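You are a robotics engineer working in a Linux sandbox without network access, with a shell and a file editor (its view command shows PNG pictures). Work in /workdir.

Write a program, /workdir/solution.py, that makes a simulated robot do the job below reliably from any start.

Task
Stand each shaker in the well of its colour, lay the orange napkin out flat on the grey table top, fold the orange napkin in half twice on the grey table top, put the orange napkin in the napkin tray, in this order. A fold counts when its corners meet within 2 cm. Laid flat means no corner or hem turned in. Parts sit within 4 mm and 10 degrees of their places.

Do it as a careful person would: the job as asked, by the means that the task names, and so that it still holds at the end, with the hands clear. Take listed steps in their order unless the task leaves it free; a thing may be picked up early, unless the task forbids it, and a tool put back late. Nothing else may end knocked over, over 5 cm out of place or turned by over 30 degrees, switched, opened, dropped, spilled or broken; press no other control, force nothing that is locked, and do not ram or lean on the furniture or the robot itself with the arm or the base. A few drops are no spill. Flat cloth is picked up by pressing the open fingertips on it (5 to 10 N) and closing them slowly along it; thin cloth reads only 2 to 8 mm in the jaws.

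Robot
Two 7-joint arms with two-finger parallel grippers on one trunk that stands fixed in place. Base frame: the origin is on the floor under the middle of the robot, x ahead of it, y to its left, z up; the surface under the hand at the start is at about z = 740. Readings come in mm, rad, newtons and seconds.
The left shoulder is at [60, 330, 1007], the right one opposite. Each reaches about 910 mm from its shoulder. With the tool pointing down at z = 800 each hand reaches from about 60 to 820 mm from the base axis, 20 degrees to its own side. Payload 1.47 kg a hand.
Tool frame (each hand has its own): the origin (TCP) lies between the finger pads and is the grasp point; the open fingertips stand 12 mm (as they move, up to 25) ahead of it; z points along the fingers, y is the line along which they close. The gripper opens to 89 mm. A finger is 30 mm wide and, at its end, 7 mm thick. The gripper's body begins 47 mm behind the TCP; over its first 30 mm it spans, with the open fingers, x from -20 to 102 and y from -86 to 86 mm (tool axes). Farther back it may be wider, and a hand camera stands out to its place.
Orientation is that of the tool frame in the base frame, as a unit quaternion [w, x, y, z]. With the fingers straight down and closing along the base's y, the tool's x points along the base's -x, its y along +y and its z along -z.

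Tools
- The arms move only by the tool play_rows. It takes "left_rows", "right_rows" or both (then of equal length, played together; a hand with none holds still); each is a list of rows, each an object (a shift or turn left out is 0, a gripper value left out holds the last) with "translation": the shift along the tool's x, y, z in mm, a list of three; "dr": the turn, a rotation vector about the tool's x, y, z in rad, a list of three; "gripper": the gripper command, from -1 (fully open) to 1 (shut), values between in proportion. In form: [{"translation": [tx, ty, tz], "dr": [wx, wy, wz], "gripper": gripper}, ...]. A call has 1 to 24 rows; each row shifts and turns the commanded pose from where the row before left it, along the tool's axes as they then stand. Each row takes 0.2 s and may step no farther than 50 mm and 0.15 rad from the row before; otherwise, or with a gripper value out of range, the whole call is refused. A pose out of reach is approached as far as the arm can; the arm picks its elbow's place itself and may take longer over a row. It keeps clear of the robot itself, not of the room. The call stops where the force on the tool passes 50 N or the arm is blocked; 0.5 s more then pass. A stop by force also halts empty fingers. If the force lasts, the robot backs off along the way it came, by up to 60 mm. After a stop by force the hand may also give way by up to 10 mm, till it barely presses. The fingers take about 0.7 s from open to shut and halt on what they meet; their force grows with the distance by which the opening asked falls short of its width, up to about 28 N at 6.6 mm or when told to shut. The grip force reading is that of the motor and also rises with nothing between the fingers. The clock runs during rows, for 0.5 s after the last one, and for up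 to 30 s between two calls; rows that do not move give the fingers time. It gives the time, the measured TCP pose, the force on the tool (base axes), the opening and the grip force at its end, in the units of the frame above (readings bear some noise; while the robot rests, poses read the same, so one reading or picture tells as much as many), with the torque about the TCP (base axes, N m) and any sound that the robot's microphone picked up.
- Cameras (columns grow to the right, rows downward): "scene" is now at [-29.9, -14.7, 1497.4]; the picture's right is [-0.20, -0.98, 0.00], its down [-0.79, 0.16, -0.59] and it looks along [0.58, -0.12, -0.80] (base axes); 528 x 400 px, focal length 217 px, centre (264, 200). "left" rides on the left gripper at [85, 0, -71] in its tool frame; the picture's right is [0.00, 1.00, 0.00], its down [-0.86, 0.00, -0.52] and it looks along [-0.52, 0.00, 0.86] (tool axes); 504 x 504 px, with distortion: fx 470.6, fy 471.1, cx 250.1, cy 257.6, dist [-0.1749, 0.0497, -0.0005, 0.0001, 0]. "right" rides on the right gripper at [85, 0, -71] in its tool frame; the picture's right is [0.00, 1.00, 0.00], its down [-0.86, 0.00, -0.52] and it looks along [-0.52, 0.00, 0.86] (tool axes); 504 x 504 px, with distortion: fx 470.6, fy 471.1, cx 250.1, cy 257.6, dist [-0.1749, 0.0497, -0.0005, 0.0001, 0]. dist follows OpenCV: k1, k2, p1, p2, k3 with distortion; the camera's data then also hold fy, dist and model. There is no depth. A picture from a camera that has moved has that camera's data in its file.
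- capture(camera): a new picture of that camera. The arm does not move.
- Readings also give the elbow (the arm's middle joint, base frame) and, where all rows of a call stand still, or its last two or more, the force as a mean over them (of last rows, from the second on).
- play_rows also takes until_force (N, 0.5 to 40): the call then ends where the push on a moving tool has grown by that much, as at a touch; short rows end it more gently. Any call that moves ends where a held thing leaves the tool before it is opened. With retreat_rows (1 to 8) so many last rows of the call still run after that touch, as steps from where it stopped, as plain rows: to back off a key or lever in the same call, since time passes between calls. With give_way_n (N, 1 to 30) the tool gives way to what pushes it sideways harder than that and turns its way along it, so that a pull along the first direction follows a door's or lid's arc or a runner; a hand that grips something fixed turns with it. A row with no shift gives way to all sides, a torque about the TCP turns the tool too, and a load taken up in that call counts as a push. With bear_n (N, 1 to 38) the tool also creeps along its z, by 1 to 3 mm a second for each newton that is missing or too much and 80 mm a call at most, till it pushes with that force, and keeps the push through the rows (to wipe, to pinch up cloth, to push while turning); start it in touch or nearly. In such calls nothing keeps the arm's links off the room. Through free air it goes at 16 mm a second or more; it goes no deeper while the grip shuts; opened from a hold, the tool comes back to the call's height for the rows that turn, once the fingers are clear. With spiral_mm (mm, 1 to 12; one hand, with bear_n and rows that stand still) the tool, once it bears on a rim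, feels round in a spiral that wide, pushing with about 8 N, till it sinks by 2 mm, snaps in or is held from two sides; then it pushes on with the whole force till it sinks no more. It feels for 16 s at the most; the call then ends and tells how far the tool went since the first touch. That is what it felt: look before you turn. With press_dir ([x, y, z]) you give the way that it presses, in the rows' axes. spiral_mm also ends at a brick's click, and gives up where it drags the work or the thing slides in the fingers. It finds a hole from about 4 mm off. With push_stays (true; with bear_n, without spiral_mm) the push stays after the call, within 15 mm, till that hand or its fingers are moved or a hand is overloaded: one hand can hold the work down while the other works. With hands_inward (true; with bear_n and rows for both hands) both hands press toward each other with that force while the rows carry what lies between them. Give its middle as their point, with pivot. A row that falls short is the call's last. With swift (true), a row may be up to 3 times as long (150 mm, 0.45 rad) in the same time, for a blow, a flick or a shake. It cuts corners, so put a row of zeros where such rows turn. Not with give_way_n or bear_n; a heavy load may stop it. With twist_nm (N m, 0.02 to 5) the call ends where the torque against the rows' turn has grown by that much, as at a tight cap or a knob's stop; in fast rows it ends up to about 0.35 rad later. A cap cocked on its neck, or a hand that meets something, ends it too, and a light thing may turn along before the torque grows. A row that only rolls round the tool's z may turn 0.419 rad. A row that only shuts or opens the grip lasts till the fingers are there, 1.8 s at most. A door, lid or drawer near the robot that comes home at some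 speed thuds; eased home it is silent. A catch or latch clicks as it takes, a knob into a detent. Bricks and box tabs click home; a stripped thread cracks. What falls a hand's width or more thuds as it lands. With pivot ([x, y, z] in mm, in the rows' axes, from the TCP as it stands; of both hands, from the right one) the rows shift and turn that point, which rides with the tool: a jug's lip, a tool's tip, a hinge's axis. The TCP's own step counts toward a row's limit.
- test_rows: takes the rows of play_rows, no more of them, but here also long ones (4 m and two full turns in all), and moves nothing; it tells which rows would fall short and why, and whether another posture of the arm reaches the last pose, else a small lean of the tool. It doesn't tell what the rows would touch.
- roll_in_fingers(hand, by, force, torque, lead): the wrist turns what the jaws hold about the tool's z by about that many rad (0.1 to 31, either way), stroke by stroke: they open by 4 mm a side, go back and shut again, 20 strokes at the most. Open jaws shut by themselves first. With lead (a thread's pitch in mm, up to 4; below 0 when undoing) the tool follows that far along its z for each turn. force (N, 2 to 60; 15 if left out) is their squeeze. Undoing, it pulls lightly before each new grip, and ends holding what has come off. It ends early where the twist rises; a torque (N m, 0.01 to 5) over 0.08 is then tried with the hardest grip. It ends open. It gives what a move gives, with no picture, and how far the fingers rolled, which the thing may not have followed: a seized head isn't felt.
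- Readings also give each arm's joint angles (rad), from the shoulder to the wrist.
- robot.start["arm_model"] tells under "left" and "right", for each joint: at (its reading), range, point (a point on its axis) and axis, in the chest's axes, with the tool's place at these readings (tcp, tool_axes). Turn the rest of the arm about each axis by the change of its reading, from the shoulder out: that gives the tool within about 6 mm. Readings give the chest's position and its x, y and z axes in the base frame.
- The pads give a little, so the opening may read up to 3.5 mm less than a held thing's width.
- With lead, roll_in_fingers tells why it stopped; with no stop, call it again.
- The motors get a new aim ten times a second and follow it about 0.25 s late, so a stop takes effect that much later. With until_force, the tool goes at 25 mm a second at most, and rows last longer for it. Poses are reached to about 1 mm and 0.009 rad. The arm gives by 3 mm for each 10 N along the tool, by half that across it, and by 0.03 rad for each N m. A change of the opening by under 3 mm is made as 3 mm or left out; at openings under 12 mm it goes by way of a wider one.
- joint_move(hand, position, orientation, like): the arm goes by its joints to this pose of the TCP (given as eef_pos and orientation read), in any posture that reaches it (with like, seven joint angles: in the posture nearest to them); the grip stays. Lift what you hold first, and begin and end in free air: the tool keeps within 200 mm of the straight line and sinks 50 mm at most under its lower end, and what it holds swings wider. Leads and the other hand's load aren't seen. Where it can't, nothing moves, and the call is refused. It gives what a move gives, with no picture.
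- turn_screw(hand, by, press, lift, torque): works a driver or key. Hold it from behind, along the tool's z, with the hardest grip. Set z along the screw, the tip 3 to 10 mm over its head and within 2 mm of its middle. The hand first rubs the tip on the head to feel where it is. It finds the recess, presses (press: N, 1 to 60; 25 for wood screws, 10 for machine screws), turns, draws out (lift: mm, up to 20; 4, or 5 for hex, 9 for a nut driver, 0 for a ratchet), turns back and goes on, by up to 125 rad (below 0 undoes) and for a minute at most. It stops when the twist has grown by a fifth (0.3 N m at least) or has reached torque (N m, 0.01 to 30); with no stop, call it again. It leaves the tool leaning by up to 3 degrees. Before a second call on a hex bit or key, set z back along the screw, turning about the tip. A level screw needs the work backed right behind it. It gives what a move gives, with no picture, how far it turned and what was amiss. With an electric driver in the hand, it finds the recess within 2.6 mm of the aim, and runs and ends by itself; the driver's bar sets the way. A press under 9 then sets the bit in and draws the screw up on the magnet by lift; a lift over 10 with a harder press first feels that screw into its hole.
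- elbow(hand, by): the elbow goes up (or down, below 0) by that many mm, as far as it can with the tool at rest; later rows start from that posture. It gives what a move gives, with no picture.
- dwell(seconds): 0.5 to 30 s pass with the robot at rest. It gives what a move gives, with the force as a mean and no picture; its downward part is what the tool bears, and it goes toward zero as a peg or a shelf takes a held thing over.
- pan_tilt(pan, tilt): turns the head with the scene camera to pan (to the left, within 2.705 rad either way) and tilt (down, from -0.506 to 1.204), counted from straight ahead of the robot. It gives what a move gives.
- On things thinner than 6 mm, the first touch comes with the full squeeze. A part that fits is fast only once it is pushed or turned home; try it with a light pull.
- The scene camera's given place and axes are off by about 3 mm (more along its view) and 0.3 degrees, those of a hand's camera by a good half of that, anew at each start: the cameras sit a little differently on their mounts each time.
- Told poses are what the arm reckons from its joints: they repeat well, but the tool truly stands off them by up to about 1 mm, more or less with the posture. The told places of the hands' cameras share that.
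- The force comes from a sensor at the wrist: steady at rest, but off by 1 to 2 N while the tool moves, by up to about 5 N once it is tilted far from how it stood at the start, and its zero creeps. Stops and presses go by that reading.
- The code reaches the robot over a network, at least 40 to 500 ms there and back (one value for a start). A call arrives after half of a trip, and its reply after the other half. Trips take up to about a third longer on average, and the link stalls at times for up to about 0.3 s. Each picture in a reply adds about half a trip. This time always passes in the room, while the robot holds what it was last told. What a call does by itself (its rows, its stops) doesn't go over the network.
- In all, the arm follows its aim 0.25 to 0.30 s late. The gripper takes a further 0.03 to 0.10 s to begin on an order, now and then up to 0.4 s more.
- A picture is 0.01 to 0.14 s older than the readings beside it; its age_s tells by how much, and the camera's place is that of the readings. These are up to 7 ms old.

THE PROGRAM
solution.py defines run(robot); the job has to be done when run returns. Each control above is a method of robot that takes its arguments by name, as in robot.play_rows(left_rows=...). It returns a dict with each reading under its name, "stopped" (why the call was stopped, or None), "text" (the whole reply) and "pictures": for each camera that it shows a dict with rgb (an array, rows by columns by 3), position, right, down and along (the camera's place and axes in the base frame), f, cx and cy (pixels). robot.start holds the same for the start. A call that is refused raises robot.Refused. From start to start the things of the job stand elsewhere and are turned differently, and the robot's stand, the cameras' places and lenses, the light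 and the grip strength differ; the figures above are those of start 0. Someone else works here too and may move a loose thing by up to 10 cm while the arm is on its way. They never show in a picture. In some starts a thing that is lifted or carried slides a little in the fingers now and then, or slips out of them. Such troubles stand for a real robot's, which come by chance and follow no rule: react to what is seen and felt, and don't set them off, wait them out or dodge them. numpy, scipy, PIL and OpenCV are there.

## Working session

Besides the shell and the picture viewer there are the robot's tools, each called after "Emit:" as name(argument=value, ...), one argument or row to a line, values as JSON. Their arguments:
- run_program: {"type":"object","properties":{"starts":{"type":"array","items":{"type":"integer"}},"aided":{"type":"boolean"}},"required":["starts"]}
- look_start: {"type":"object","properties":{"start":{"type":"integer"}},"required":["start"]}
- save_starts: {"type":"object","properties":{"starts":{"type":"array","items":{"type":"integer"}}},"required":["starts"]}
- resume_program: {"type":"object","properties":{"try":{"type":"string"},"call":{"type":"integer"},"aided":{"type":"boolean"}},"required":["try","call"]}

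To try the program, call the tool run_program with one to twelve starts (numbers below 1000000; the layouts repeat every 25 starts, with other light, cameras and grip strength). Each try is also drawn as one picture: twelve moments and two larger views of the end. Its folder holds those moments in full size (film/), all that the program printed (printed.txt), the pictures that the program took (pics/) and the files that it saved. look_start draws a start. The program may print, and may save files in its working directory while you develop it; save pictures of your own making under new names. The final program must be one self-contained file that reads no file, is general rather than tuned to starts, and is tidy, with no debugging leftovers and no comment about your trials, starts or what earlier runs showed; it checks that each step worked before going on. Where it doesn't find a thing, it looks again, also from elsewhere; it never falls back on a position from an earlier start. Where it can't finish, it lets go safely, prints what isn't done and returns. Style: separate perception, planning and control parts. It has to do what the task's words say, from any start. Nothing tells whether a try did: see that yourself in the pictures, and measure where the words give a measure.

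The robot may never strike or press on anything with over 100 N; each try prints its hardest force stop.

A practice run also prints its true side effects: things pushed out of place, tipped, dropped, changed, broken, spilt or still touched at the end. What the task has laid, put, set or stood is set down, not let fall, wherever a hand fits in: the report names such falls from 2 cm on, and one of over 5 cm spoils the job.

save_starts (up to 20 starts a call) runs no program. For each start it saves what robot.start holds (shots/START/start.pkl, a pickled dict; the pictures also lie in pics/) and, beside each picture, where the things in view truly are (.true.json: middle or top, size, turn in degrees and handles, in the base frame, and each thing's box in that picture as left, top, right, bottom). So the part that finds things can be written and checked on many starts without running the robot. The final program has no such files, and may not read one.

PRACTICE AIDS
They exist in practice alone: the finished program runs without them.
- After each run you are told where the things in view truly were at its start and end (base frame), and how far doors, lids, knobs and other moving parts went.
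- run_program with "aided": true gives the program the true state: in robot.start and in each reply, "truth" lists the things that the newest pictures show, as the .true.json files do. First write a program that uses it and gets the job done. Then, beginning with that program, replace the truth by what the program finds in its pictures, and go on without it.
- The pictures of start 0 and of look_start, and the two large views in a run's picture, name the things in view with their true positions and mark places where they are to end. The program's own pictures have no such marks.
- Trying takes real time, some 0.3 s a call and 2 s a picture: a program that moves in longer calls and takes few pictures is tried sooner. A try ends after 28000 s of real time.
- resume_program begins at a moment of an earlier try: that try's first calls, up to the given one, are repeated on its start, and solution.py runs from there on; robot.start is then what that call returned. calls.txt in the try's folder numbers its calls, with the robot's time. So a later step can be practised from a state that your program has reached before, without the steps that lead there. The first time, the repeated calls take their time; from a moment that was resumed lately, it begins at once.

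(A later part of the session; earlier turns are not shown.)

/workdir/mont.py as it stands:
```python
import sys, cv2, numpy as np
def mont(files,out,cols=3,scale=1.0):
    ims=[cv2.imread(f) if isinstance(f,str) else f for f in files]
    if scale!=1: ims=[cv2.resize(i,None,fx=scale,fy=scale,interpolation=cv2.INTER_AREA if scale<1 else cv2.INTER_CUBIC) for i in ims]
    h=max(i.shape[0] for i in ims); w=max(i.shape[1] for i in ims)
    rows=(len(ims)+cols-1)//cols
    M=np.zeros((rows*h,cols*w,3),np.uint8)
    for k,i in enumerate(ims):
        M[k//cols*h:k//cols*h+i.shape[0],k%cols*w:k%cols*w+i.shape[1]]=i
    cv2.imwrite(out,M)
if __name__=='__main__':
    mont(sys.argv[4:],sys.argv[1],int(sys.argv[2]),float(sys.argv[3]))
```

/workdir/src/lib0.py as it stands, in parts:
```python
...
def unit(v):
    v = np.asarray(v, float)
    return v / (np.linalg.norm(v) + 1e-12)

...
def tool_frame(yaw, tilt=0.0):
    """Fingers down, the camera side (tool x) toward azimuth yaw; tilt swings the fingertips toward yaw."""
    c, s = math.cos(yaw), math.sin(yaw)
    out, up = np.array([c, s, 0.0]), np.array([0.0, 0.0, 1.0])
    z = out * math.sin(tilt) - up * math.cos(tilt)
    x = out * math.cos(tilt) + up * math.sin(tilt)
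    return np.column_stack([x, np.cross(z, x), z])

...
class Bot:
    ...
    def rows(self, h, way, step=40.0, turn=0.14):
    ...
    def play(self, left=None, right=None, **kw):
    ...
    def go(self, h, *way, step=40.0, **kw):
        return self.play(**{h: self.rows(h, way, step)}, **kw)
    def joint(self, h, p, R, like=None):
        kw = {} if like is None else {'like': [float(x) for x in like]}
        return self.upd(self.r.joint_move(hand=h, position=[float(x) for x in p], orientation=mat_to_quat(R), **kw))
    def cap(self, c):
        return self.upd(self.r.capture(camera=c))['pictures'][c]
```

View /workdir/r.png

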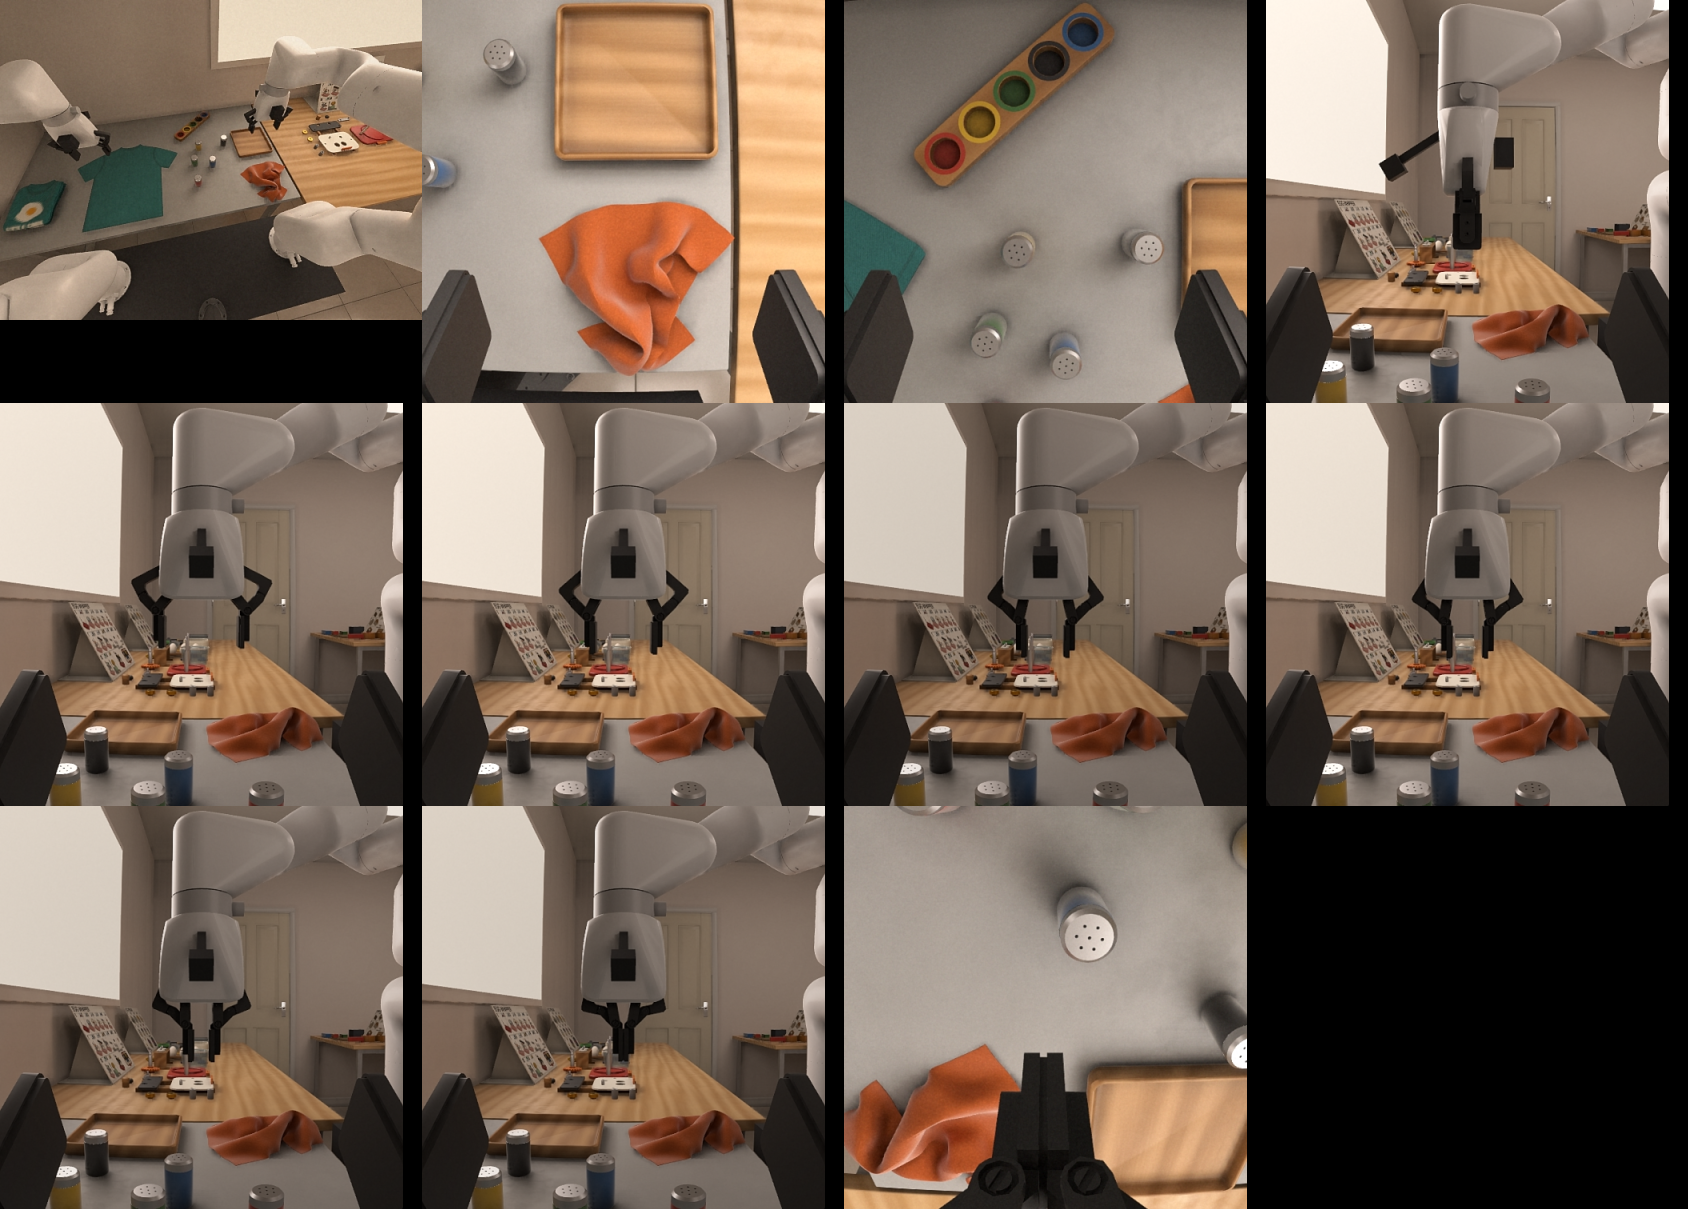

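```bash
cd /workdir; cat > camlib.py <<'E'
import json, cv2, numpy as np
class Cam:
    def __init__(s,d,img=None):
        s.p=np.array(d['position'],float); s.R=np.array([d['right'],d['down'],d['along']],float)
        s.K=np.array([[d['f'],0,d['cx']],[0,d.get('fy',d['f']),d['cy']],[0,0,1]]); s.d=np.array(d.get('dist',[0]*5),float); s.img=img
    def proj(s,P):
        P=np.asarray(P,float); c=(P.reshape(-1,3)-s.p)@s.R.T
        x=c[:,0]/c[:,2]; y=c[:,1]/c[:,2]; r=x*x+y*y; k1,k2,p1,p2,k3=s.d
        g=1+k1*r+k2*r*r
        u=x*g+2*p1*x*y+p2*(r+2*x*x); v=y*g+p1*(r+2*y*y)+2*p2*x*y
        return np.stack([u*s.K[0,0]+s.K[0,2],v*s.K[1,1]+s.K[1,2]],-1).reshape(P.shape[:-1]+(2,))
    def back(s,uv,z):
        n=cv2.undistortPoints(np.asarray(uv,float).reshape(-1,1,2),s.K,s.d).reshape(-1,2)
        d=np.c_[n,np.ones(len(n))]@s.R
        return s.p+d*((z-s.p[2])/d[:,2])[:,None]
def load(f):
    f=f[:-4] if f.endswith('.png') else f
    return Cam(json.load(open(f+'.json')),cv2.imread(f+'.png'))
def plane(cam,o,a,b,ra,rb,s=1):
    A,B=np.meshgrid(np.arange(ra[0],ra[1],1/s),np.arange(rb[0],rb[1],1/s))
    P=np.array(o)+A[...,None]*np.array(a)+B[...,None]*np.array(b)
    uv=cam.proj(P).astype(np.float32)
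    return cv2.remap(cam.img,uv[...,0],uv[...,1],cv2.INTER_CUBIC)
E
python3 - <<'E'
from camlib import *
from mont import mont
out=[]
for n in ('015','017','022','028'):
    c=load(f'runs/005_start0/pics/{n}_left')
    im=plane(c,[450.7,-130.7,950.4],[-1,0,0],[0,0,-1],(-110,110),(-260,40),2)
    im=cv2.convertScaleAbs(im,alpha=1.6)
    for k in range(-100,101,20):
        cv2.line(im,((k+110)*2,0),((k+110)*2,600),(0,255,0) if k==0 else (255,160,0),1)
    for k in range(-260,41,20):
        cv2.line(im,(0,(k+260)*2),(440,(k+260)*2),(0,255,0) if k==0 else (255,160,0),1)
    out.append(im)
mont(out,'r.png',4)
E
cat > exp/e2.py <<'E'
def run(robot):
    b = Bot(robot)
    t0=time.time()
    def log(tag,h='right'):
        s=b.s
        print('##',tag,round(time.time()-t0,1),s['t'],s[h+'_eef_pos'],s[h+'_contact_force'],s.get(h+'_mean force'),s[h+'_finger_gap'],s[h+'_grasp_force'],s['stopped'])
    def nap():
        for t in b.s.get('truth',[]):
            if t['name']=='orange napkin': print(t)
    nap()
    b.go('left',([400,300,1050],None)); log('go')
    b.joint('right',[400,-300,1050],tool_frame(0),like=[0,0,0,1.8,0,1.3,0]); log('joint r')
    b.joint('left',[400,300,1050],tool_frame(0),like=[0,0,0,1.8,0,1.3,0]); log('joint l')
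    c=np.array([396,-248.]); d=unit([0,-1]); p=c+d*22
    R=tool_frame(0)
    b.go('right',([*p,800],R,0.1)); log('above')
    b.cap('right')
    b.go('right',([*p,772],R,0.1),(None,None,None,2)); log('near')
    b.go('right',([*p,755],R,None,6),until_force=4); log('touch'); print(b.last['text'])
    b.cap('right')
    b.go('right',(None,None,None,3),*[(None,None,g) for g in np.linspace(0.1,1,10)],bear_n=7); log('pinch'); print(b.last['text'])
    b.cap('right')
    b.go('right',([*p,800],R),step=10); log('lift')
    b.cap('right')
    b.go('right',([*p,1000],R),step=20); log('lift')
    b.cap('scene'); nap()
    b.go('right',([400,-250,1220],R),step=20); log('lift')
    b.cap('scene'); nap()
    b.go('left',([400,200,1100],tool_frame(-math.pi/2,math.pi/2+0.54-0.2))); log('side')
    b.cap('left'); nap()
E
cat src/lib0.py exp/e2.py > solution.py
```

```text
(no output)
```

View /workdir/r.png

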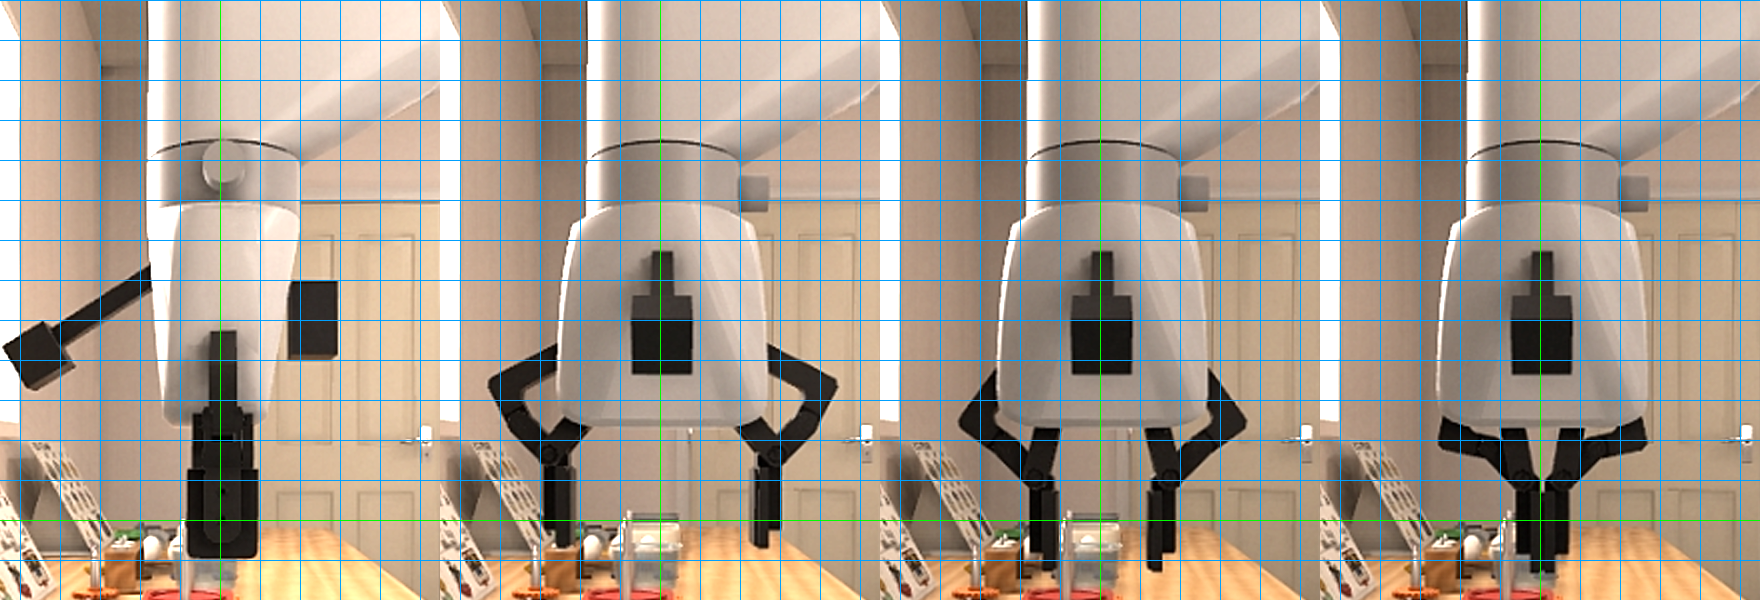

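Emit:
run_program(
  starts=[0],
  aided=true,
)

```text
start 0: the program ran to its end; ended at 40 s after 18 calls; force stops 0; side effects: table napkin is still touched; picture: runs/006_start0/film.png
truly, at the start (base frame, mm): cruet stand middle [794.0, -65.0, 751.0], turned -49.0 degrees; paprika shaker middle [384.0, -34.0, 772.0], turned -34.0 degrees; garlic shaker middle [606.0, -70.0, 772.0], turned 76.0 degrees; parsley shaker middle [505.0, -33.0, 772.0], turned -74.0 degrees; pepper shaker middle [609.0, -213.0, 772.0], turned 83.0 degrees; sea salt shaker middle [479.0, -123.0, 772.0], turned 113.0 degrees; orange napkin middle [325.0, -372.0, 754.0], its own corners [[277.0, -294.0, 741.0], [265.0, -444.0, 743.0], [395.0, -493.0, 741.0], [396.0, -248.0, 741.0]], 44% lying open; grey table top top [580.0, 175.0, 740.0], turned 90.0 degrees; napkin tray top [590.0, -370.0, 745.0], turned -90.0 degrees; teal t-shirt middle [491.0, 310.0, 742.0], its own corners (two of the hem, then the upper outer ends) [[259.0, 144.0, 742.0], [259.0, 477.0, 742.0], [606.0, 563.0, 743.0], [606.0, 58.0, 743.0]], the middle of its top edge [694.0, 310.0, 742.0], 100% lying open; napkin tray middle [590.0, -370.0, 752.0], turned -90.0 degrees
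truly, at the end (base frame, mm): cruet stand middle [794.0, -65.0, 751.0], turned -49.0 degrees; paprika shaker middle [384.0, -34.0, 772.0], turned -34.0 degrees; garlic shaker middle [606.0, -70.0, 772.0], turned 76.0 degrees; parsley shaker middle [505.0, -33.0, 772.0], turned -74.0 degrees; pepper shaker middle [609.0, -213.0, 772.0], turned 83.0 degrees; sea salt shaker middle [479.0, -123.0, 772.0], turned 113.0 degrees; orange napkin middle [389.0, -250.0, 1032.0], its own corners [[414.0, -196.0, 989.0], [361.0, -290.0, 853.0], [424.0, -179.0, 985.0], [394.0, -246.0, 1184.0]], 17% lying open; grey table top top [580.0, 175.0, 740.0], turned 90.0 degrees; napkin tray top [590.0, -370.0, 745.0], turned -90.0 degrees; teal t-shirt middle [491.0, 310.0, 742.0], its own corners (two of the hem, then the upper outer ends) [[259.0, 144.0, 742.0], [259.0, 477.0, 742.0], [606.0, 563.0, 743.0], [606.0, 58.0, 743.0]], the middle of its top edge [694.0, 310.0, 742.0], 100% lying open
in row 4 (right hand): the force on the tool changed by as much as was asked; the commanded pose now lies on the row's line, as far along as the tool got
## pinch 53.9 26.9 [397.4, -269.4, 766.2] [0.6, 0.0, 5.9] [-0.25, -0.73, 6.94] 2.0 28.0 None
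t: 26.9
left_eef_pos: [400.1, 300.0, 1050.1]
left_orientation: [0.0, 1.0, -0.002, -0.001]
left_contact_force: [0.1, -0.3, -0.1]
left_mean force: [0.11, -0.13, -0.05]
left_wrist_torque: [0.04, 0.01, 0.0]
left_finger_gap: 88.8
left_grasp_force: 0.0
left_joint angles: [0.087, -0.468, 0.002, 2.246, 0.0, 1.365, 0.086]
left_elbow: [-24.9, 336.9, 1292.1]
right_eef_pos: [397.4, -269.4, 766.2]
right_orientation: [-0.001, 1.0, 0.002, 0.002]
right_contact_force: [0.6, 0.0, 5.9]
right_mean force: [-0.25, -0.73, 6.94]
right_wrist_torque: [0.02, 0.04, 0.0]
right_finger_gap: 2.0
right_grasp_force: 28.0
right_joint angles: [0.136, 0.031, 0.04, 2.71, -0.002, 0.396, 0.175]
right_elbow: [120.9, -319.9, 1298.1]
right joints allow a turn about the tool's z of: [2.793, -3.142]
chest position: [-0.0, -0.1, 1007.1]
chest axes: [[1.0, 0.0, 0.0001], [0.0, 1.0, -0.0001], [-0.0001, 0.0001, 1.0]]
head pan, tilt: [-0.201, 0.935]
## lift 62.7 28.9 [394.9, -270.4, 797.2] [-0.3, -0.1, -0.2] [-0.25, -0.73, 6.94] 2.0 27.3 None
## lift 75.4 32.1 [394.5, -269.1, 999.3] [-0.4, -0.2, -0.3] [-0.25, -0.73, 6.94] 2.0 27.8 None
{'name': 'orange napkin', 'centre': [372.0, -286.0, 823.0], 'corners': [[273.0, -254.0, 744.0], [310.0, -398.0, 743.0], [485.0, -331.0, 769.0], [377.0, -224.0, 760.0]], 'top_z': 988.0, 'own_corners': [[377.0, -224.0, 760.0], [310.0, -398.0, 743.0], [476.0, -344.0, 774.0], [388.0, -265.0, 963.0]], 'lies_open': 0.31}
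## lift 87.7 35.4 [401.0, -249.9, 1220.2] [-0.4, -0.3, -0.2] [-0.25, -0.73, 6.94] 2.0 27.6 None
{'name': 'orange napkin', 'centre': [390.0, -249.0, 1033.0], 'corners': [[322.0, -193.0, 964.0], [327.0, -275.0, 891.0], [474.0, -271.0, 946.0], [438.0, -174.0, 987.0]], 'top_z': 1210.0, 'own_corners': [[413.0, -193.0, 989.0], [358.0, -287.0, 854.0], [438.0, -174.0, 987.0], [395.0, -246.0, 1185.0]], 'lies_open': 0.17}
## side 102.0 39.8 [400.8, -249.8, 1219.9] [-0.2, -0.4, 0.3] [-0.25, -0.73, 6.94] 2.0 27.8 None
{'name': 'orange napkin', 'centre': [389.0, -250.0, 1032.0], 'corners': [[324.0, -195.0, 963.0], [328.0, -277.0, 890.0], [474.0, -269.0, 946.0], [427.0, -181.0, 1002.0]], 'top_z': 1209.0, 'own_corners': [[414.0, -196.0, 989.0], [361.0, -289.0, 853.0], [423.0, -179.0, 985.0], [394.0, -246.0, 1184.0]], 'lies_open': 0.17}
```

```bash
cd /workdir; grep -E '^##|^\{' runs/006_start0/printed.txt | head -8 | cut -c1-400; python3 mont.py r.png 4 0.8 $(ls runs/006_start0/pics/*.png | tail -n +4) runs/006_start0/film/11*
```

```text
{'name': 'orange napkin', 'centre': [325.0, -372.0, 754.0], 'corners': [[221.0, -349.0, 741.0], [265.0, -444.0, 743.0], [429.0, -455.0, 742.0], [396.0, -248.0, 741.0]], 'top_z': 797.0, 'own_corners': [[277.0, -294.0, 741.0], [265.0, -444.0, 743.0], [395.0, -493.0, 741.0], [396.0, -248.0, 741.0]], 'lies_open': 0.44}
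## go 2.7 2.8 [372.5, -273.6, 1071.0] [0.0, 0.0, -0.2] None 88.8 0.0 None
## joint r 6.4 6.5 [400.1, -299.6, 1049.9] [-0.2, -0.3, 0.7] None 88.8 0.0 None
## joint l 11.7 11.6 [400.2, -299.6, 1050.0] [-0.5, -0.1, 0.3] None 88.8 0.1 None
## above 14.4 13.7 [397.1, -270.1, 800.6] [-0.2, 0.1, 0.4] None 39.6 0.1 None
## near 17.6 15.3 [395.5, -269.7, 771.0] [-0.2, -0.1, 0.2] [0.17, 0.02, -0.14] 39.6 0.0 None
## touch 20.6 16.9 [396.4, -269.4, 765.9] [0.0, -0.1, 0.8] [0.17, 0.02, -0.14] 39.6 0.3 stopped in row 4 (right hand): the force on the tool changed by as much as was asked; the commanded pose now lies on the row's line, as far along as the tool got
## pinch 53.9 26.9 [397.4, -269.4, 766.2] [0.6, 0.0, 5.9] [-0.25, -0.73, 6.94] 2.0 28.0 None
```

View /workdir/r.png

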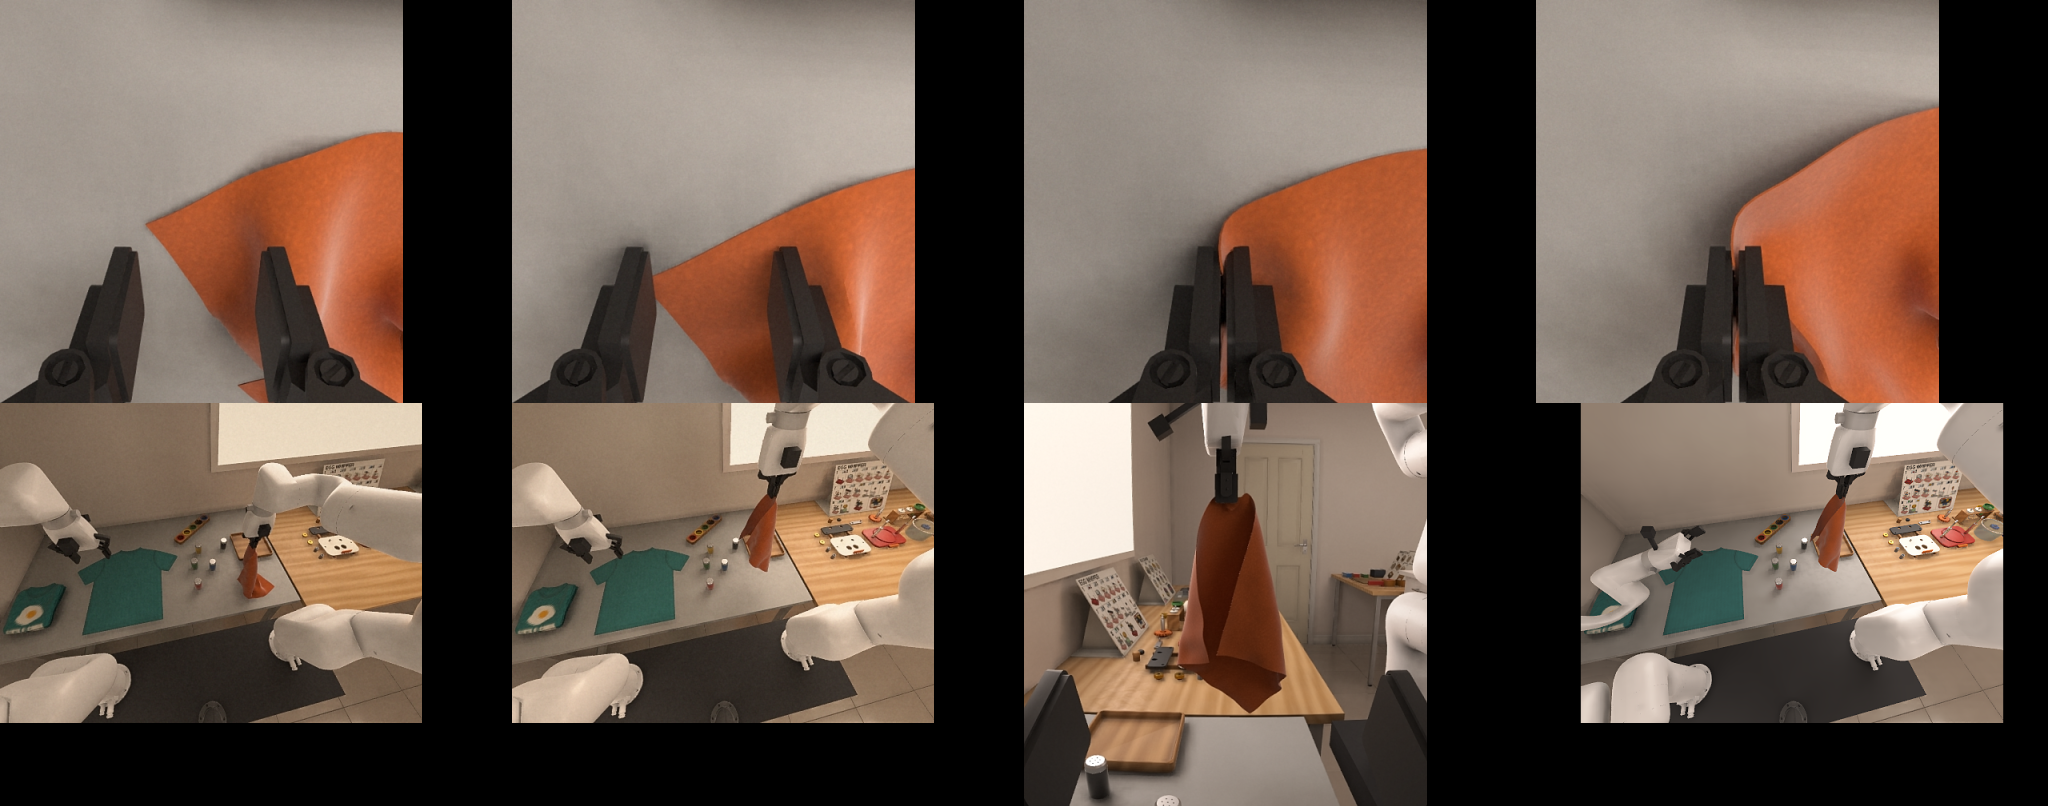

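```bash
cd /workdir; cat > exp/e3.py <<'E'
def view(cam, yaw=0.0, tilt=0.546):
    R = tool_frame(yaw, tilt)
    return np.array(cam, float) - R @ np.array([85, 0, -71.]), R
def run(robot):
    b = Bot(robot)
    t0=time.time()
    b.joint('left',*view([430,330,1250]),like=[0,0,0,1.8,0,1.3,0])
    b.joint('right',*view([430,-330,1250]),like=[0,0,0,1.8,0,1.3,0])
    b.cap('scene')
    b.play(left=b.rows('left',[view([450,130,1270])],50),right=b.rows('right',[view([450,-260,1270])],50))
    b.cap('left'); b.cap('right')
    b.play(left=b.rows('left',[view([740,130,1270])],50),right=b.rows('right',[view([740,-230,1270])],50))
    b.cap('left'); b.cap('right')
    print(b.s['text'], time.time()-t0)
E
cat src/lib0.py exp/e3.py > solution.py
```

```text
(no output)
```

Emit:
run_program(
  starts=[1,2,3,5,9,12,18,23],
)

```text
start 1: the program ran to its end; ended at 12 s after 9 calls; force stops 0; side effects: none; picture: runs/007_start1/film.png
truly, at the start (base frame, mm): cruet stand middle [817.0, -14.0, 751.0], turned 105.0 degrees; paprika shaker middle [675.0, -194.0, 772.0], turned -58.0 degrees; garlic shaker middle [471.0, -95.0, 772.0], turned 173.0 degrees; parsley shaker middle [412.0, 44.0, 772.0], turned -62.0 degrees; pepper shaker middle [517.0, -167.0, 772.0], turned -38.0 degrees; sea salt shaker middle [566.0, -36.0, 772.0], turned -143.0 degrees; orange napkin middle [370.0, -376.0, 753.0], its own corners [[298.0, -302.0, 741.0], [289.0, -447.0, 743.0], [497.0, -477.0, 749.0], [439.0, -286.0, 741.0]], 47% lying open; grey table top top [580.0, 175.0, 740.0], turned 90.0 degrees; napkin tray top [598.0, -348.0, 745.0], turned -93.0 degrees; napkin tray middle [598.0, -348.0, 752.0], turned -93.0 degrees; teal t-shirt middle [491.0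, 310.0, 742.0], its own corners (two of the hem, then the upper outer ends) [[259.0, 144.0, 742.0], [259.0, 477.0, 742.0], [606.0, 563.0, 743.0], [606.0, 58.0, 743.0]], the middle of its top edge [694.0, 310.0, 742.0], 100% lying open
truly, at the end (base frame, mm): cruet stand middle [817.0, -14.0, 751.0], turned 105.0 degrees; paprika shaker middle [675.0, -194.0, 772.0], turned -58.0 degrees; garlic shaker middle [471.0, -95.0, 772.0], turned 173.0 degrees; parsley shaker middle [412.0, 44.0, 772.0], turned -62.0 degrees; pepper shaker middle [517.0, -167.0, 772.0], turned -38.0 degrees; sea salt shaker middle [566.0, -36.0, 772.0], turned -143.0 degrees; orange napkin middle [370.0, -376.0, 753.0], its own corners [[298.0, -302.0, 741.0], [289.0, -447.0, 743.0], [497.0, -477.0, 749.0], [439.0, -286.0, 741.0]], 47% lying open; grey table top top [580.0, 175.0, 740.0], turned 90.0 degrees; napkin tray top [598.0, -348.0, 745.0], turned -93.0 degrees; napkin tray middle [598.0, -348.0, 752.0], turned -93.0 degrees
taken 17.486690282821655

start 2: the program ran to its end; ended at 15 s after 9 calls; force stops 0; side effects: none; picture: runs/007_start2/film.png
truly, at the start (base frame, mm): cruet stand middle [673.0, -102.0, 751.0], turned -91.0 degrees; paprika shaker middle [475.0, 7.0, 772.0], turned -10.0 degrees; garlic shaker middle [466.0, -67.0, 772.0], turned 72.0 degrees; parsley shaker middle [473.0, -139.0, 772.0], turned -88.0 degrees; pepper shaker middle [772.0, -175.0, 772.0], turned 21.0 degrees; sea salt shaker middle [578.0, -206.0, 772.0], turned -91.0 degrees; orange napkin middle [344.0, -351.0, 756.0], its own corners [[287.0, -282.0, 742.0], [277.0, -430.0, 743.0], [402.0, -436.0, 741.0], [391.0, -257.0, 741.0]], 36% lying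 open; grey table top top [580.0, 175.0, 740.0], turned 90.0 degrees; napkin tray top [590.0, -370.0, 745.0], turned -90.0 degrees; napkin tray middle [590.0, -370.0, 752.0], turned -90.0 degrees; teal t-shirt middle [491.0, 310.0, 742.0], its own corners (two of the hem, then the upper outer ends) [[259.0, 144.0, 742.0], [259.0, 477.0, 742.0], [606.0, 563.0, 743.0], [606.0, 58.0, 743.0]], the middle of its top edge [694.0, 310.0, 742.0], 100% lying open
truly, at the end (base frame, mm): cruet stand middle [673.0, -102.0, 751.0], turned -91.0 degrees; paprika shaker middle [475.0, 7.0, 772.0], turned -10.0 degrees; garlic shaker middle [466.0, -67.0, 772.0], turned 72.0 degrees; parsley shaker middle [473.0, -139.0, 772.0], turned -88.0 degrees; pepper shaker middle [772.0, -175.0, 772.0], turned 21.0 degrees; sea salt shaker middle [578.0, -206.0, 772.0], turned -91.0 degrees; orange napkin middle [344.0, -351.0, 756.0], its own corners [[287.0, -282.0, 742.0], [277.0, -430.0, 743.0], [402.0, -436.0, 741.0], [391.0, -257.0, 741.0]], 36% lying open; grey table top top [580.0, 175.0, 740.0], turned 90.0 degrees; napkin tray top [590.0, -370.0, 745.0], turned -90.0 degrees
taken 20.87394404411316

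start 3: the program ran to its end; ended at 13 s after 9 calls; force stops 0; side effects: none; picture: runs/007_start3/film.png
truly, at the start (base frame, mm): cruet stand middle [685.0, -105.0, 751.0], turned -90.0 degrees; paprika shaker middle [570.0, -19.0, 772.0], turned -158.0 degrees; garlic shaker middle [865.0, -95.0, 772.0], turned -122.0 degrees; parsley shaker middle [605.0, -84.0, 772.0], turned -32.0 degrees; pepper shaker middle [469.0, -112.0, 772.0], turned 122.0 degrees; sea salt shaker middle [503.0, -191.0, 772.0], turned -37.0 degrees; orange napkin middle [359.0, -329.0, 754.0], its own corners [[270.0, -247.0, 741.0], [290.0, -402.0, 743.0], [429.0, -437.0, 741.0], [431.0, -249.0, 741.0]], 40% lying open; grey table top top [580.0, 175.0, 740.0], turned 90.0 degrees; napkin tray top [605.0, -369.0, 745.0], turned -93.0 degrees; napkin tray middle [605.0, -369.0, 752.0], turned -93.0 degrees; teal t-shirt middle [491.0, 310.0, 742.0], its own corners (two of the hem, then the upper outer ends) [[259.0, 144.0, 742.0], [259.0, 477.0, 742.0], [606.0, 563.0, 743.0], [606.0, 58.0, 743.0]], the middle of its top edge [694.0, 310.0, 742.0], 100% lying open
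truly, at the end (base frame, mm): cruet stand middle [685.0, -105.0, 751.0], turned -90.0 degrees; paprika shaker middle [570.0, -19.0, 772.0], turned -158.0 degrees; garlic shaker middle [865.0, -95.0, 772.0], turned -122.0 degrees; parsley shaker middle [605.0, -84.0, 772.0], turned -32.0 degrees; pepper shaker middle [469.0, -112.0, 772.0], turned 122.0 degrees; sea salt shaker middle [503.0, -191.0, 772.0], turned -37.0 degrees; orange napkin middle [359.0, -329.0, 754.0], its own corners [[270.0, -247.0, 741.0], [290.0, -402.0, 743.0], [429.0, -437.0, 741.0], [431.0, -249.0, 741.0]], 40% lying open; grey table top top [580.0, 175.0, 740.0], turned 90.0 degrees; napkin tray top [605.0, -369.0, 745.0], turned -93.0 degrees
taken 20.025771379470825

start 5: the program ran to its end; ended at 13 s after 9 calls; force stops 0; side effects: none; picture: runs/007_start5/film.png
truly, at the start (base frame, mm): cruet stand middle [729.0, -102.0, 751.0], turned -72.0 degrees; paprika shaker middle [466.0, 26.0, 772.0], turned 47.0 degrees; garlic shaker middle [541.0, -43.0, 772.0], turned -102.0 degrees; parsley shaker middle [533.0, 45.0, 772.0], turned -88.0 degrees; pepper shaker middle [444.0, -219.0, 772.0], turned 9.0 degrees; sea salt shaker middle [607.0, -13.0, 772.0], turned -79.0 degrees; orange napkin middle [377.0, -344.0, 755.0], its own corners [[311.0, -257.0, 741.0], [293.0, -422.0, 743.0], [419.0, -439.0, 745.0], [465.0, -257.0, 743.0]], 40% lying open; grey table top top [580.0, 175.0, 740.0], turned 90.0 degrees; napkin tray top [590.0, -370.0, 745.0], turned -90.0 degrees; napkin tray middle [590.0, -370.0, 752.0], turned -90.0 degrees; spacer sleeve middle [475.0, -715.0, 753.0], turned -90.0 degrees; thumb nut middle [535.0, -715.0, 748.0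], turned 90.0 degrees; spacer sleeve middle [425.0, -715.0, 753.0], turned -90.0 degrees; teal t-shirt middle [491.0, 310.0, 742.0], its own corners (two of the hem, then the upper outer ends) [[259.0, 144.0, 742.0], [259.0, 477.0, 742.0], [606.0, 563.0, 743.0], [606.0, 58.0, 743.0]], the middle of its top edge [694.0, 310.0, 742.0], 100% lying open
truly, at the end (base frame, mm): cruet stand middle [729.0, -102.0, 751.0], turned -72.0 degrees; paprika shaker middle [466.0, 26.0, 772.0], turned 47.0 degrees; garlic shaker middle [541.0, -43.0, 772.0], turned -102.0 degrees; parsley shaker middle [533.0, 45.0, 772.0], turned -88.0 degrees; pepper shaker middle [444.0, -219.0, 772.0], turned 9.0 degrees; sea salt shaker middle [607.0, -13.0, 772.0], turned -79.0 degrees; orange napkin middle [377.0, -344.0, 755.0], its own corners [[311.0, -257.0, 741.0], [293.0, -422.0, 743.0], [419.0, -439.0, 745.0], [465.0, -257.0, 743.0]], 40% lying open; grey table top top [580.0, 175.0, 740.0], turned 90.0 degrees; napkin tray top [590.0, -370.0, 745.0], turned -90.0 degrees
taken 19.069841146469116

start 9: the program ran to its end; ended at 16 s after 9 calls; force stops 0; side effects: none; picture: runs/007_start9/film.png
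truly, at the start (base frame, mm): cruet stand middle [649.0, -193.0, 751.0], turned -6.0 degrees; paprika shaker middle [706.0, -105.0, 772.0], turned -100.0 degrees; garlic shaker middle [508.0, -56.0, 772.0], turned 15.0 degrees; parsley shaker middle [557.0, 16.0, 772.0], turned -12.0 degrees; pepper shaker middle [802.0, -61.0, 772.0], turned 115.0 degrees; sea salt shaker middle [625.0, 29.0, 772.0], turned 90.0 degrees; orange napkin middle [382.0, -374.0, 754.0], its own corners [[335.0, -281.0, 741.0], [318.0, -434.0, 744.0], [413.0, -469.0, 741.0], [411.0, -260.0, 741.0]], 37% lying open; grey table top top [580.0, 175.0, 740.0], turned 90.0 degrees; napkin tray top [630.0, -361.0, 745.0], turned -88.0 degrees; napkin tray middle [630.0, -361.0, 752.0], turned -88.0 degrees; teal t-shirt middle [491.0, 310.0, 742.0], its own corners (two of the hem, then the upper outer ends) [[259.0, 144.0, 742.0], [259.0, 477.0, 742.0], [606.0, 563.0, 743.0], [606.0, 58.0, 743.0]], the middle of its top edge [694.0, 310.0, 742.0], 100% lying open; thumb nut middle [535.0, -715.0, 748.0], turned 90.0 degrees; thumb nut middle [595.0, -715.0, 748.0], turned 90.0 degrees
truly, at the end (base frame, mm): cruet stand middle [649.0, -193.0, 751.0], turned -6.0 degrees; paprika shaker middle [706.0, -105.0, 772.0], turned -100.0 degrees; garlic shaker middle [508.0, -56.0, 772.0], turned 15.0 degrees; parsley shaker middle [557.0, 16.0, 772.0], turned -12.0 degrees; pepper shaker middle [802.0, -61.0, 772.0], turned 115.0 degrees; sea salt shaker middle [625.0, 29.0, 772.0], turned 90.0 degrees; orange napkin middle [382.0, -374.0, 754.0], its own corners [[335.0, -281.0, 741.0], [318.0, -434.0, 744.0], [413.0, -469.0, 741.0], [411.0, -260.0, 741.0]], 37% lying open; grey table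 top top [580.0, 175.0, 740.0], turned 90.0 degrees; napkin tray top [630.0, -361.0, 745.0], turned -88.0 degrees; napkin tray middle [630.0, -361.0, 752.0], turned -88.0 degrees
taken 22.089864253997803

start 12: the program ran to its end; ended at 13 s after 9 calls; force stops 0; side effects: none; picture: runs/007_start12/film.png
truly, at the start (base frame, mm): cruet stand middle [672.0, -203.0, 751.0], turned -88.0 degrees; paprika shaker middle [768.0, -151.0, 772.0], turned -132.0 degrees; garlic shaker middle [847.0, -158.0, 772.0], turned -164.0 degrees; parsley shaker middle [504.0, -286.0, 772.0], turned -68.0 degrees; pepper shaker middle [542.0, -194.0, 772.0], turned -106.0 degrees; sea salt shaker middle [594.0, -84.0, 772.0], turned -30.0 degrees; orange napkin middle [350.0, -409.0, 754.0], its own corners [[337.0, -328.0, 741.0], [250.0, -456.0, 763.0], [376.0, -502.0, 741.0], [440.0, -331.0, 741.0]], 39% lying open; grey table top top [580.0, 75.0, 740.0], turned 90.0 degrees; napkin tray top [610.0, -473.0, 745.0], turned -88.0 degrees; teal t-shirt middle [491.0, 210.0, 742.0], its own corners (two of the hem, then the upper outer ends) [[260.0, 43.0, 742.0], [260.0, 376.0, 742.0], [606.0, 462.0, 743.0], [606.0, -42.0, 743.0]], the middle of its top edge [694.0, 210.0, 742.0], 100% lying open; napkin tray middle [610.0, -473.0, 752.0], turned -88.0 degrees
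truly, at the end (base frame, mm): cruet stand middle [672.0, -203.0, 751.0], turned -88.0 degrees; paprika shaker middle [768.0, -151.0, 772.0], turned -132.0 degrees; garlic shaker middle [847.0, -158.0, 772.0], turned -164.0 degrees; parsley shaker middle [504.0, -286.0, 772.0], turned -68.0 degrees; pepper shaker middle [542.0, -194.0, 772.0], turned -106.0 degrees; sea salt shaker middle [594.0, -84.0, 772.0], turned -30.0 degrees; orange napkin middle [350.0, -409.0, 754.0], its own corners [[337.0, -328.0, 741.0], [250.0, -456.0, 763.0], [376.0, -502.0, 741.0], [440.0, -331.0, 741.0]], 39% lying open; grey table top top [580.0, 75.0, 740.0], turned 90.0 degrees; napkin tray top [610.0, -473.0, 745.0], turned -88.0 degrees
taken 19.524452686309814

start 18: the program ran to its end; ended at 13 s after 9 calls; force stops 0; side effects: none; picture: runs/007_start18/film.png
truly, at the start (base frame, mm): cruet stand middle [876.0, 117.0, 751.0], turned 45.0 degrees; paprika shaker middle [593.0, 105.0, 772.0], turned -43.0 degrees; garlic shaker middle [689.0, -6.0, 772.0], turned -82.0 degrees; parsley shaker middle [706.0, 187.0, 772.0], turned -30.0 degrees; pepper shaker middle [678.0, 123.0, 772.0], turned 90.0 degrees; sea salt shaker middle [564.0, 279.0, 772.0], turned 175.0 degrees; orange napkin middle [463.0, -144.0, 753.0], its own corners [[393.0, -52.0, 750.0], [374.0, -214.0, 743.0], [541.0, -239.0, 741.0], [505.0, -92.0, 741.0]], 42% lying open; grey table top top [680.0, 375.0, 740.0], turned 90.0 degrees; napkin tray top [690.0, -170.0, 745.0], turned -90.0 degrees; napkin tray middle [690.0, -170.0, 752.0], turned -90.0 degrees; teal t-shirt middle [591.0, 510.0, 742.0], its own corners (two of the hem, then the upper outer ends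) [[360.0, 343.0, 742.0], [360.0, 676.0, 742.0], [706.0, 762.0, 743.0], [706.0, 258.0, 743.0]], the middle of its top edge [794.0, 510.0, 742.0], 100% lying open
truly, at the end (base frame, mm): cruet stand middle [876.0, 117.0, 751.0], turned 45.0 degrees; paprika shaker middle [593.0, 105.0, 772.0], turned -43.0 degrees; garlic shaker middle [689.0, -6.0, 772.0], turned -82.0 degrees; parsley shaker middle [706.0, 187.0, 772.0], turned -30.0 degrees; pepper shaker middle [678.0, 123.0, 772.0], turned 90.0 degrees; sea salt shaker middle [564.0, 279.0, 772.0], turned 175.0 degrees; orange napkin middle [463.0, -144.0, 753.0], its own corners [[393.0, -52.0, 750.0], [374.0, -214.0, 743.0], [541.0, -239.0, 741.0], [505.0, -92.0, 741.0]], 42% lying open; grey table top top [680.0, 375.0, 740.0], turned 90.0 degrees; napkin tray top [690.0, -170.0, 745.0], turned -90.0 degrees; napkin tray middle [690.0, -170.0, 752.0], turned -90.0 degrees
taken 18.527188777923584

start 23: the program ran to its end; ended at 13 s after 9 calls; force stops 0; side effects: none; picture: runs/007_start23/film.png
truly, at the start (base frame, mm): cruet stand middle [867.0, 118.0, 751.0], turned -35.0 degrees; paprika shaker middle [687.0, 47.0, 772.0], turned -78.0 degrees; garlic shaker middle [617.0, -63.0, 772.0], turned -15.0 degrees; parsley shaker middle [661.0, 165.0, 772.0], turned 148.0 degrees; pepper shaker middle [554.0, 37.0, 772.0], turned 97.0 degrees; sea salt shaker middle [476.0, 172.0, 772.0], turned 56.0 degrees; orange napkin middle [458.0, -216.0, 755.0], its own corners [[406.0, -155.0, 741.0], [416.0, -294.0, 742.0], [513.0, -300.0, 741.0], [493.0, -86.0, 741.0]], 38% lying open; grey table top top [680.0, 325.0, 740.0], turned 90.0 degrees; napkin tray top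 [711.0, -220.0, 745.0], turned -92.0 degrees; napkin tray middle [711.0, -220.0, 752.0], turned -92.0 degrees; spacer sleeve middle [525.0, -565.0, 753.0], turned -90.0 degrees; spacer sleeve middle [575.0, -565.0, 753.0], turned -90.0 degrees; thumb nut middle [635.0, -565.0, 748.0], turned 90.0 degrees; thumb nut middle [695.0, -565.0, 748.0], turned 90.0 degrees
truly, at the end (base frame, mm): cruet stand middle [867.0, 118.0, 751.0], turned -35.0 degrees; paprika shaker middle [687.0, 47.0, 772.0], turned -78.0 degrees; garlic shaker middle [617.0, -63.0, 772.0], turned -15.0 degrees; parsley shaker middle [661.0, 165.0, 772.0], turned 148.0 degrees; pepper shaker middle [554.0, 37.0, 772.0], turned 97.0 degrees; sea salt shaker middle [476.0, 172.0, 772.0], turned 56.0 degrees; orange napkin middle [458.0, -216.0, 755.0], its own corners [[406.0, -155.0, 741.0], [416.0, -294.0, 742.0], [513.0, -300.0, 741.0], [493.0, -86.0, 741.0]], 38% lying open; grey table top top [680.0, 325.0, 740.0], turned 90.0 degrees; napkin tray top [711.0, -220.0, 745.0], turned -92.0 degrees; napkin tray middle [711.0, -220.0, 752.0], turned -92.0 degrees
taken 19.955575227737427
```

```bash
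cd /workdir; ls runs; ls runs/007*/pics; tail -n 22 runs/007*/printed.txt
```

```text
003_start23
004_start9
005_start0
006_start0
007_start1
007_start12
007_start18
007_start2
007_start23
007_start3
007_start5
007_start9
runs/007_start1/pics:
000_left.json
000_left.png
000_right.json
000_right.png
000_scene.json
000_scene.png
004_scene.json
004_scene.png
006_left.json
006_left.png
007_right.json
007_right.png
009_left.json
009_left.png
010_right.json
010_right.png

runs/007_start12/pics:
000_left.json
000_left.png
000_right.json
000_right.png
000_scene.json
000_scene.png
004_scene.json
004_scene.png
006_left.json
006_left.png
007_right.json
007_right.png
009_left.json
009_left.png
011_right.json
011_right.png

runs/007_start18/pics:
000_left.json
000_left.png
000_right.json
000_right.png
000_scene.json
000_scene.png
004_scene.json
004_scene.png
006_left.json
006_left.png
007_right.json
007_right.png
009_left.json
009_left.png
010_right.json
010_right.png

runs/007_start2/pics:
000_left.json
000_left.png
000_right.json
000_right.png
000_scene.json
000_scene.png
004_scene.json
004_scene.png
006_left.json
006_left.png
007_right.json
007_right.png
010_left.json
010_left.png
011_right.json
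011_right.png

runs/007_start23/pics:
000_left.json
000_left.png
000_right.json
000_right.png
000_scene.json
000_scene.png
004_scene.json
004_scene.png
006_left.json
006_left.png
007_right.json
007_right.png
009_left.json
009_left.png
010_right.json
010_right.png

runs/007_start3/pics:
000_left.json
000_left.png
000_right.json
000_right.png
000_scene.json
000_scene.png
004_scene.json
004_scene.png
006_left.json
006_left.png
007_right.json
007_right.png
009_left.json
009_left.png
011_right.json
011_right.png

runs/007_start5/pics:
000_left.json
000_left.png
000_right.json
000_right.png
000_scene.json
000_scene.png
004_scene.json
004_scene.png
006_left.json
006_left.png
007_right.json
007_right.png
009_left.json
009_left.png
010_right.json
010_right.png

runs/007_start9/pics:
000_left.json
000_left.png
000_right.json
000_right.png
000_scene.json
000_scene.png
004_scene.json
004_scene.png
006_left.json
006_left.png
007_right.json
007_right.png
010_left.json
010_left.png
011_right.json
011_right.png
==> runs/007_start1/printed.txt <==
taken 17.486690282821655

==> runs/007_start12/printed.txt <==
taken 19.524452686309814

==> runs/007_start18/printed.txt <==
taken 18.527188777923584

==> runs/007_start2/printed.txt <==
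taken 20.87394404411316

==> runs/007_start23/printed.txt <==
taken 19.955575227737427

==> runs/007_start3/printed.txt <==
taken 20.025771379470825

==> runs/007_start5/printed.txt <==
taken 19.069841146469116

==> runs/007_start9/printed.txt <==
taken 22.089864253997803
```

```bash
cd /workdir; f=""; for s in 3 9 23; do f="$f $(ls runs/007_start$s/pics/*.png | tail -n 4)"; done; python3 mont.py r.png 4 0.9 $f
```

```text
(no output)
```

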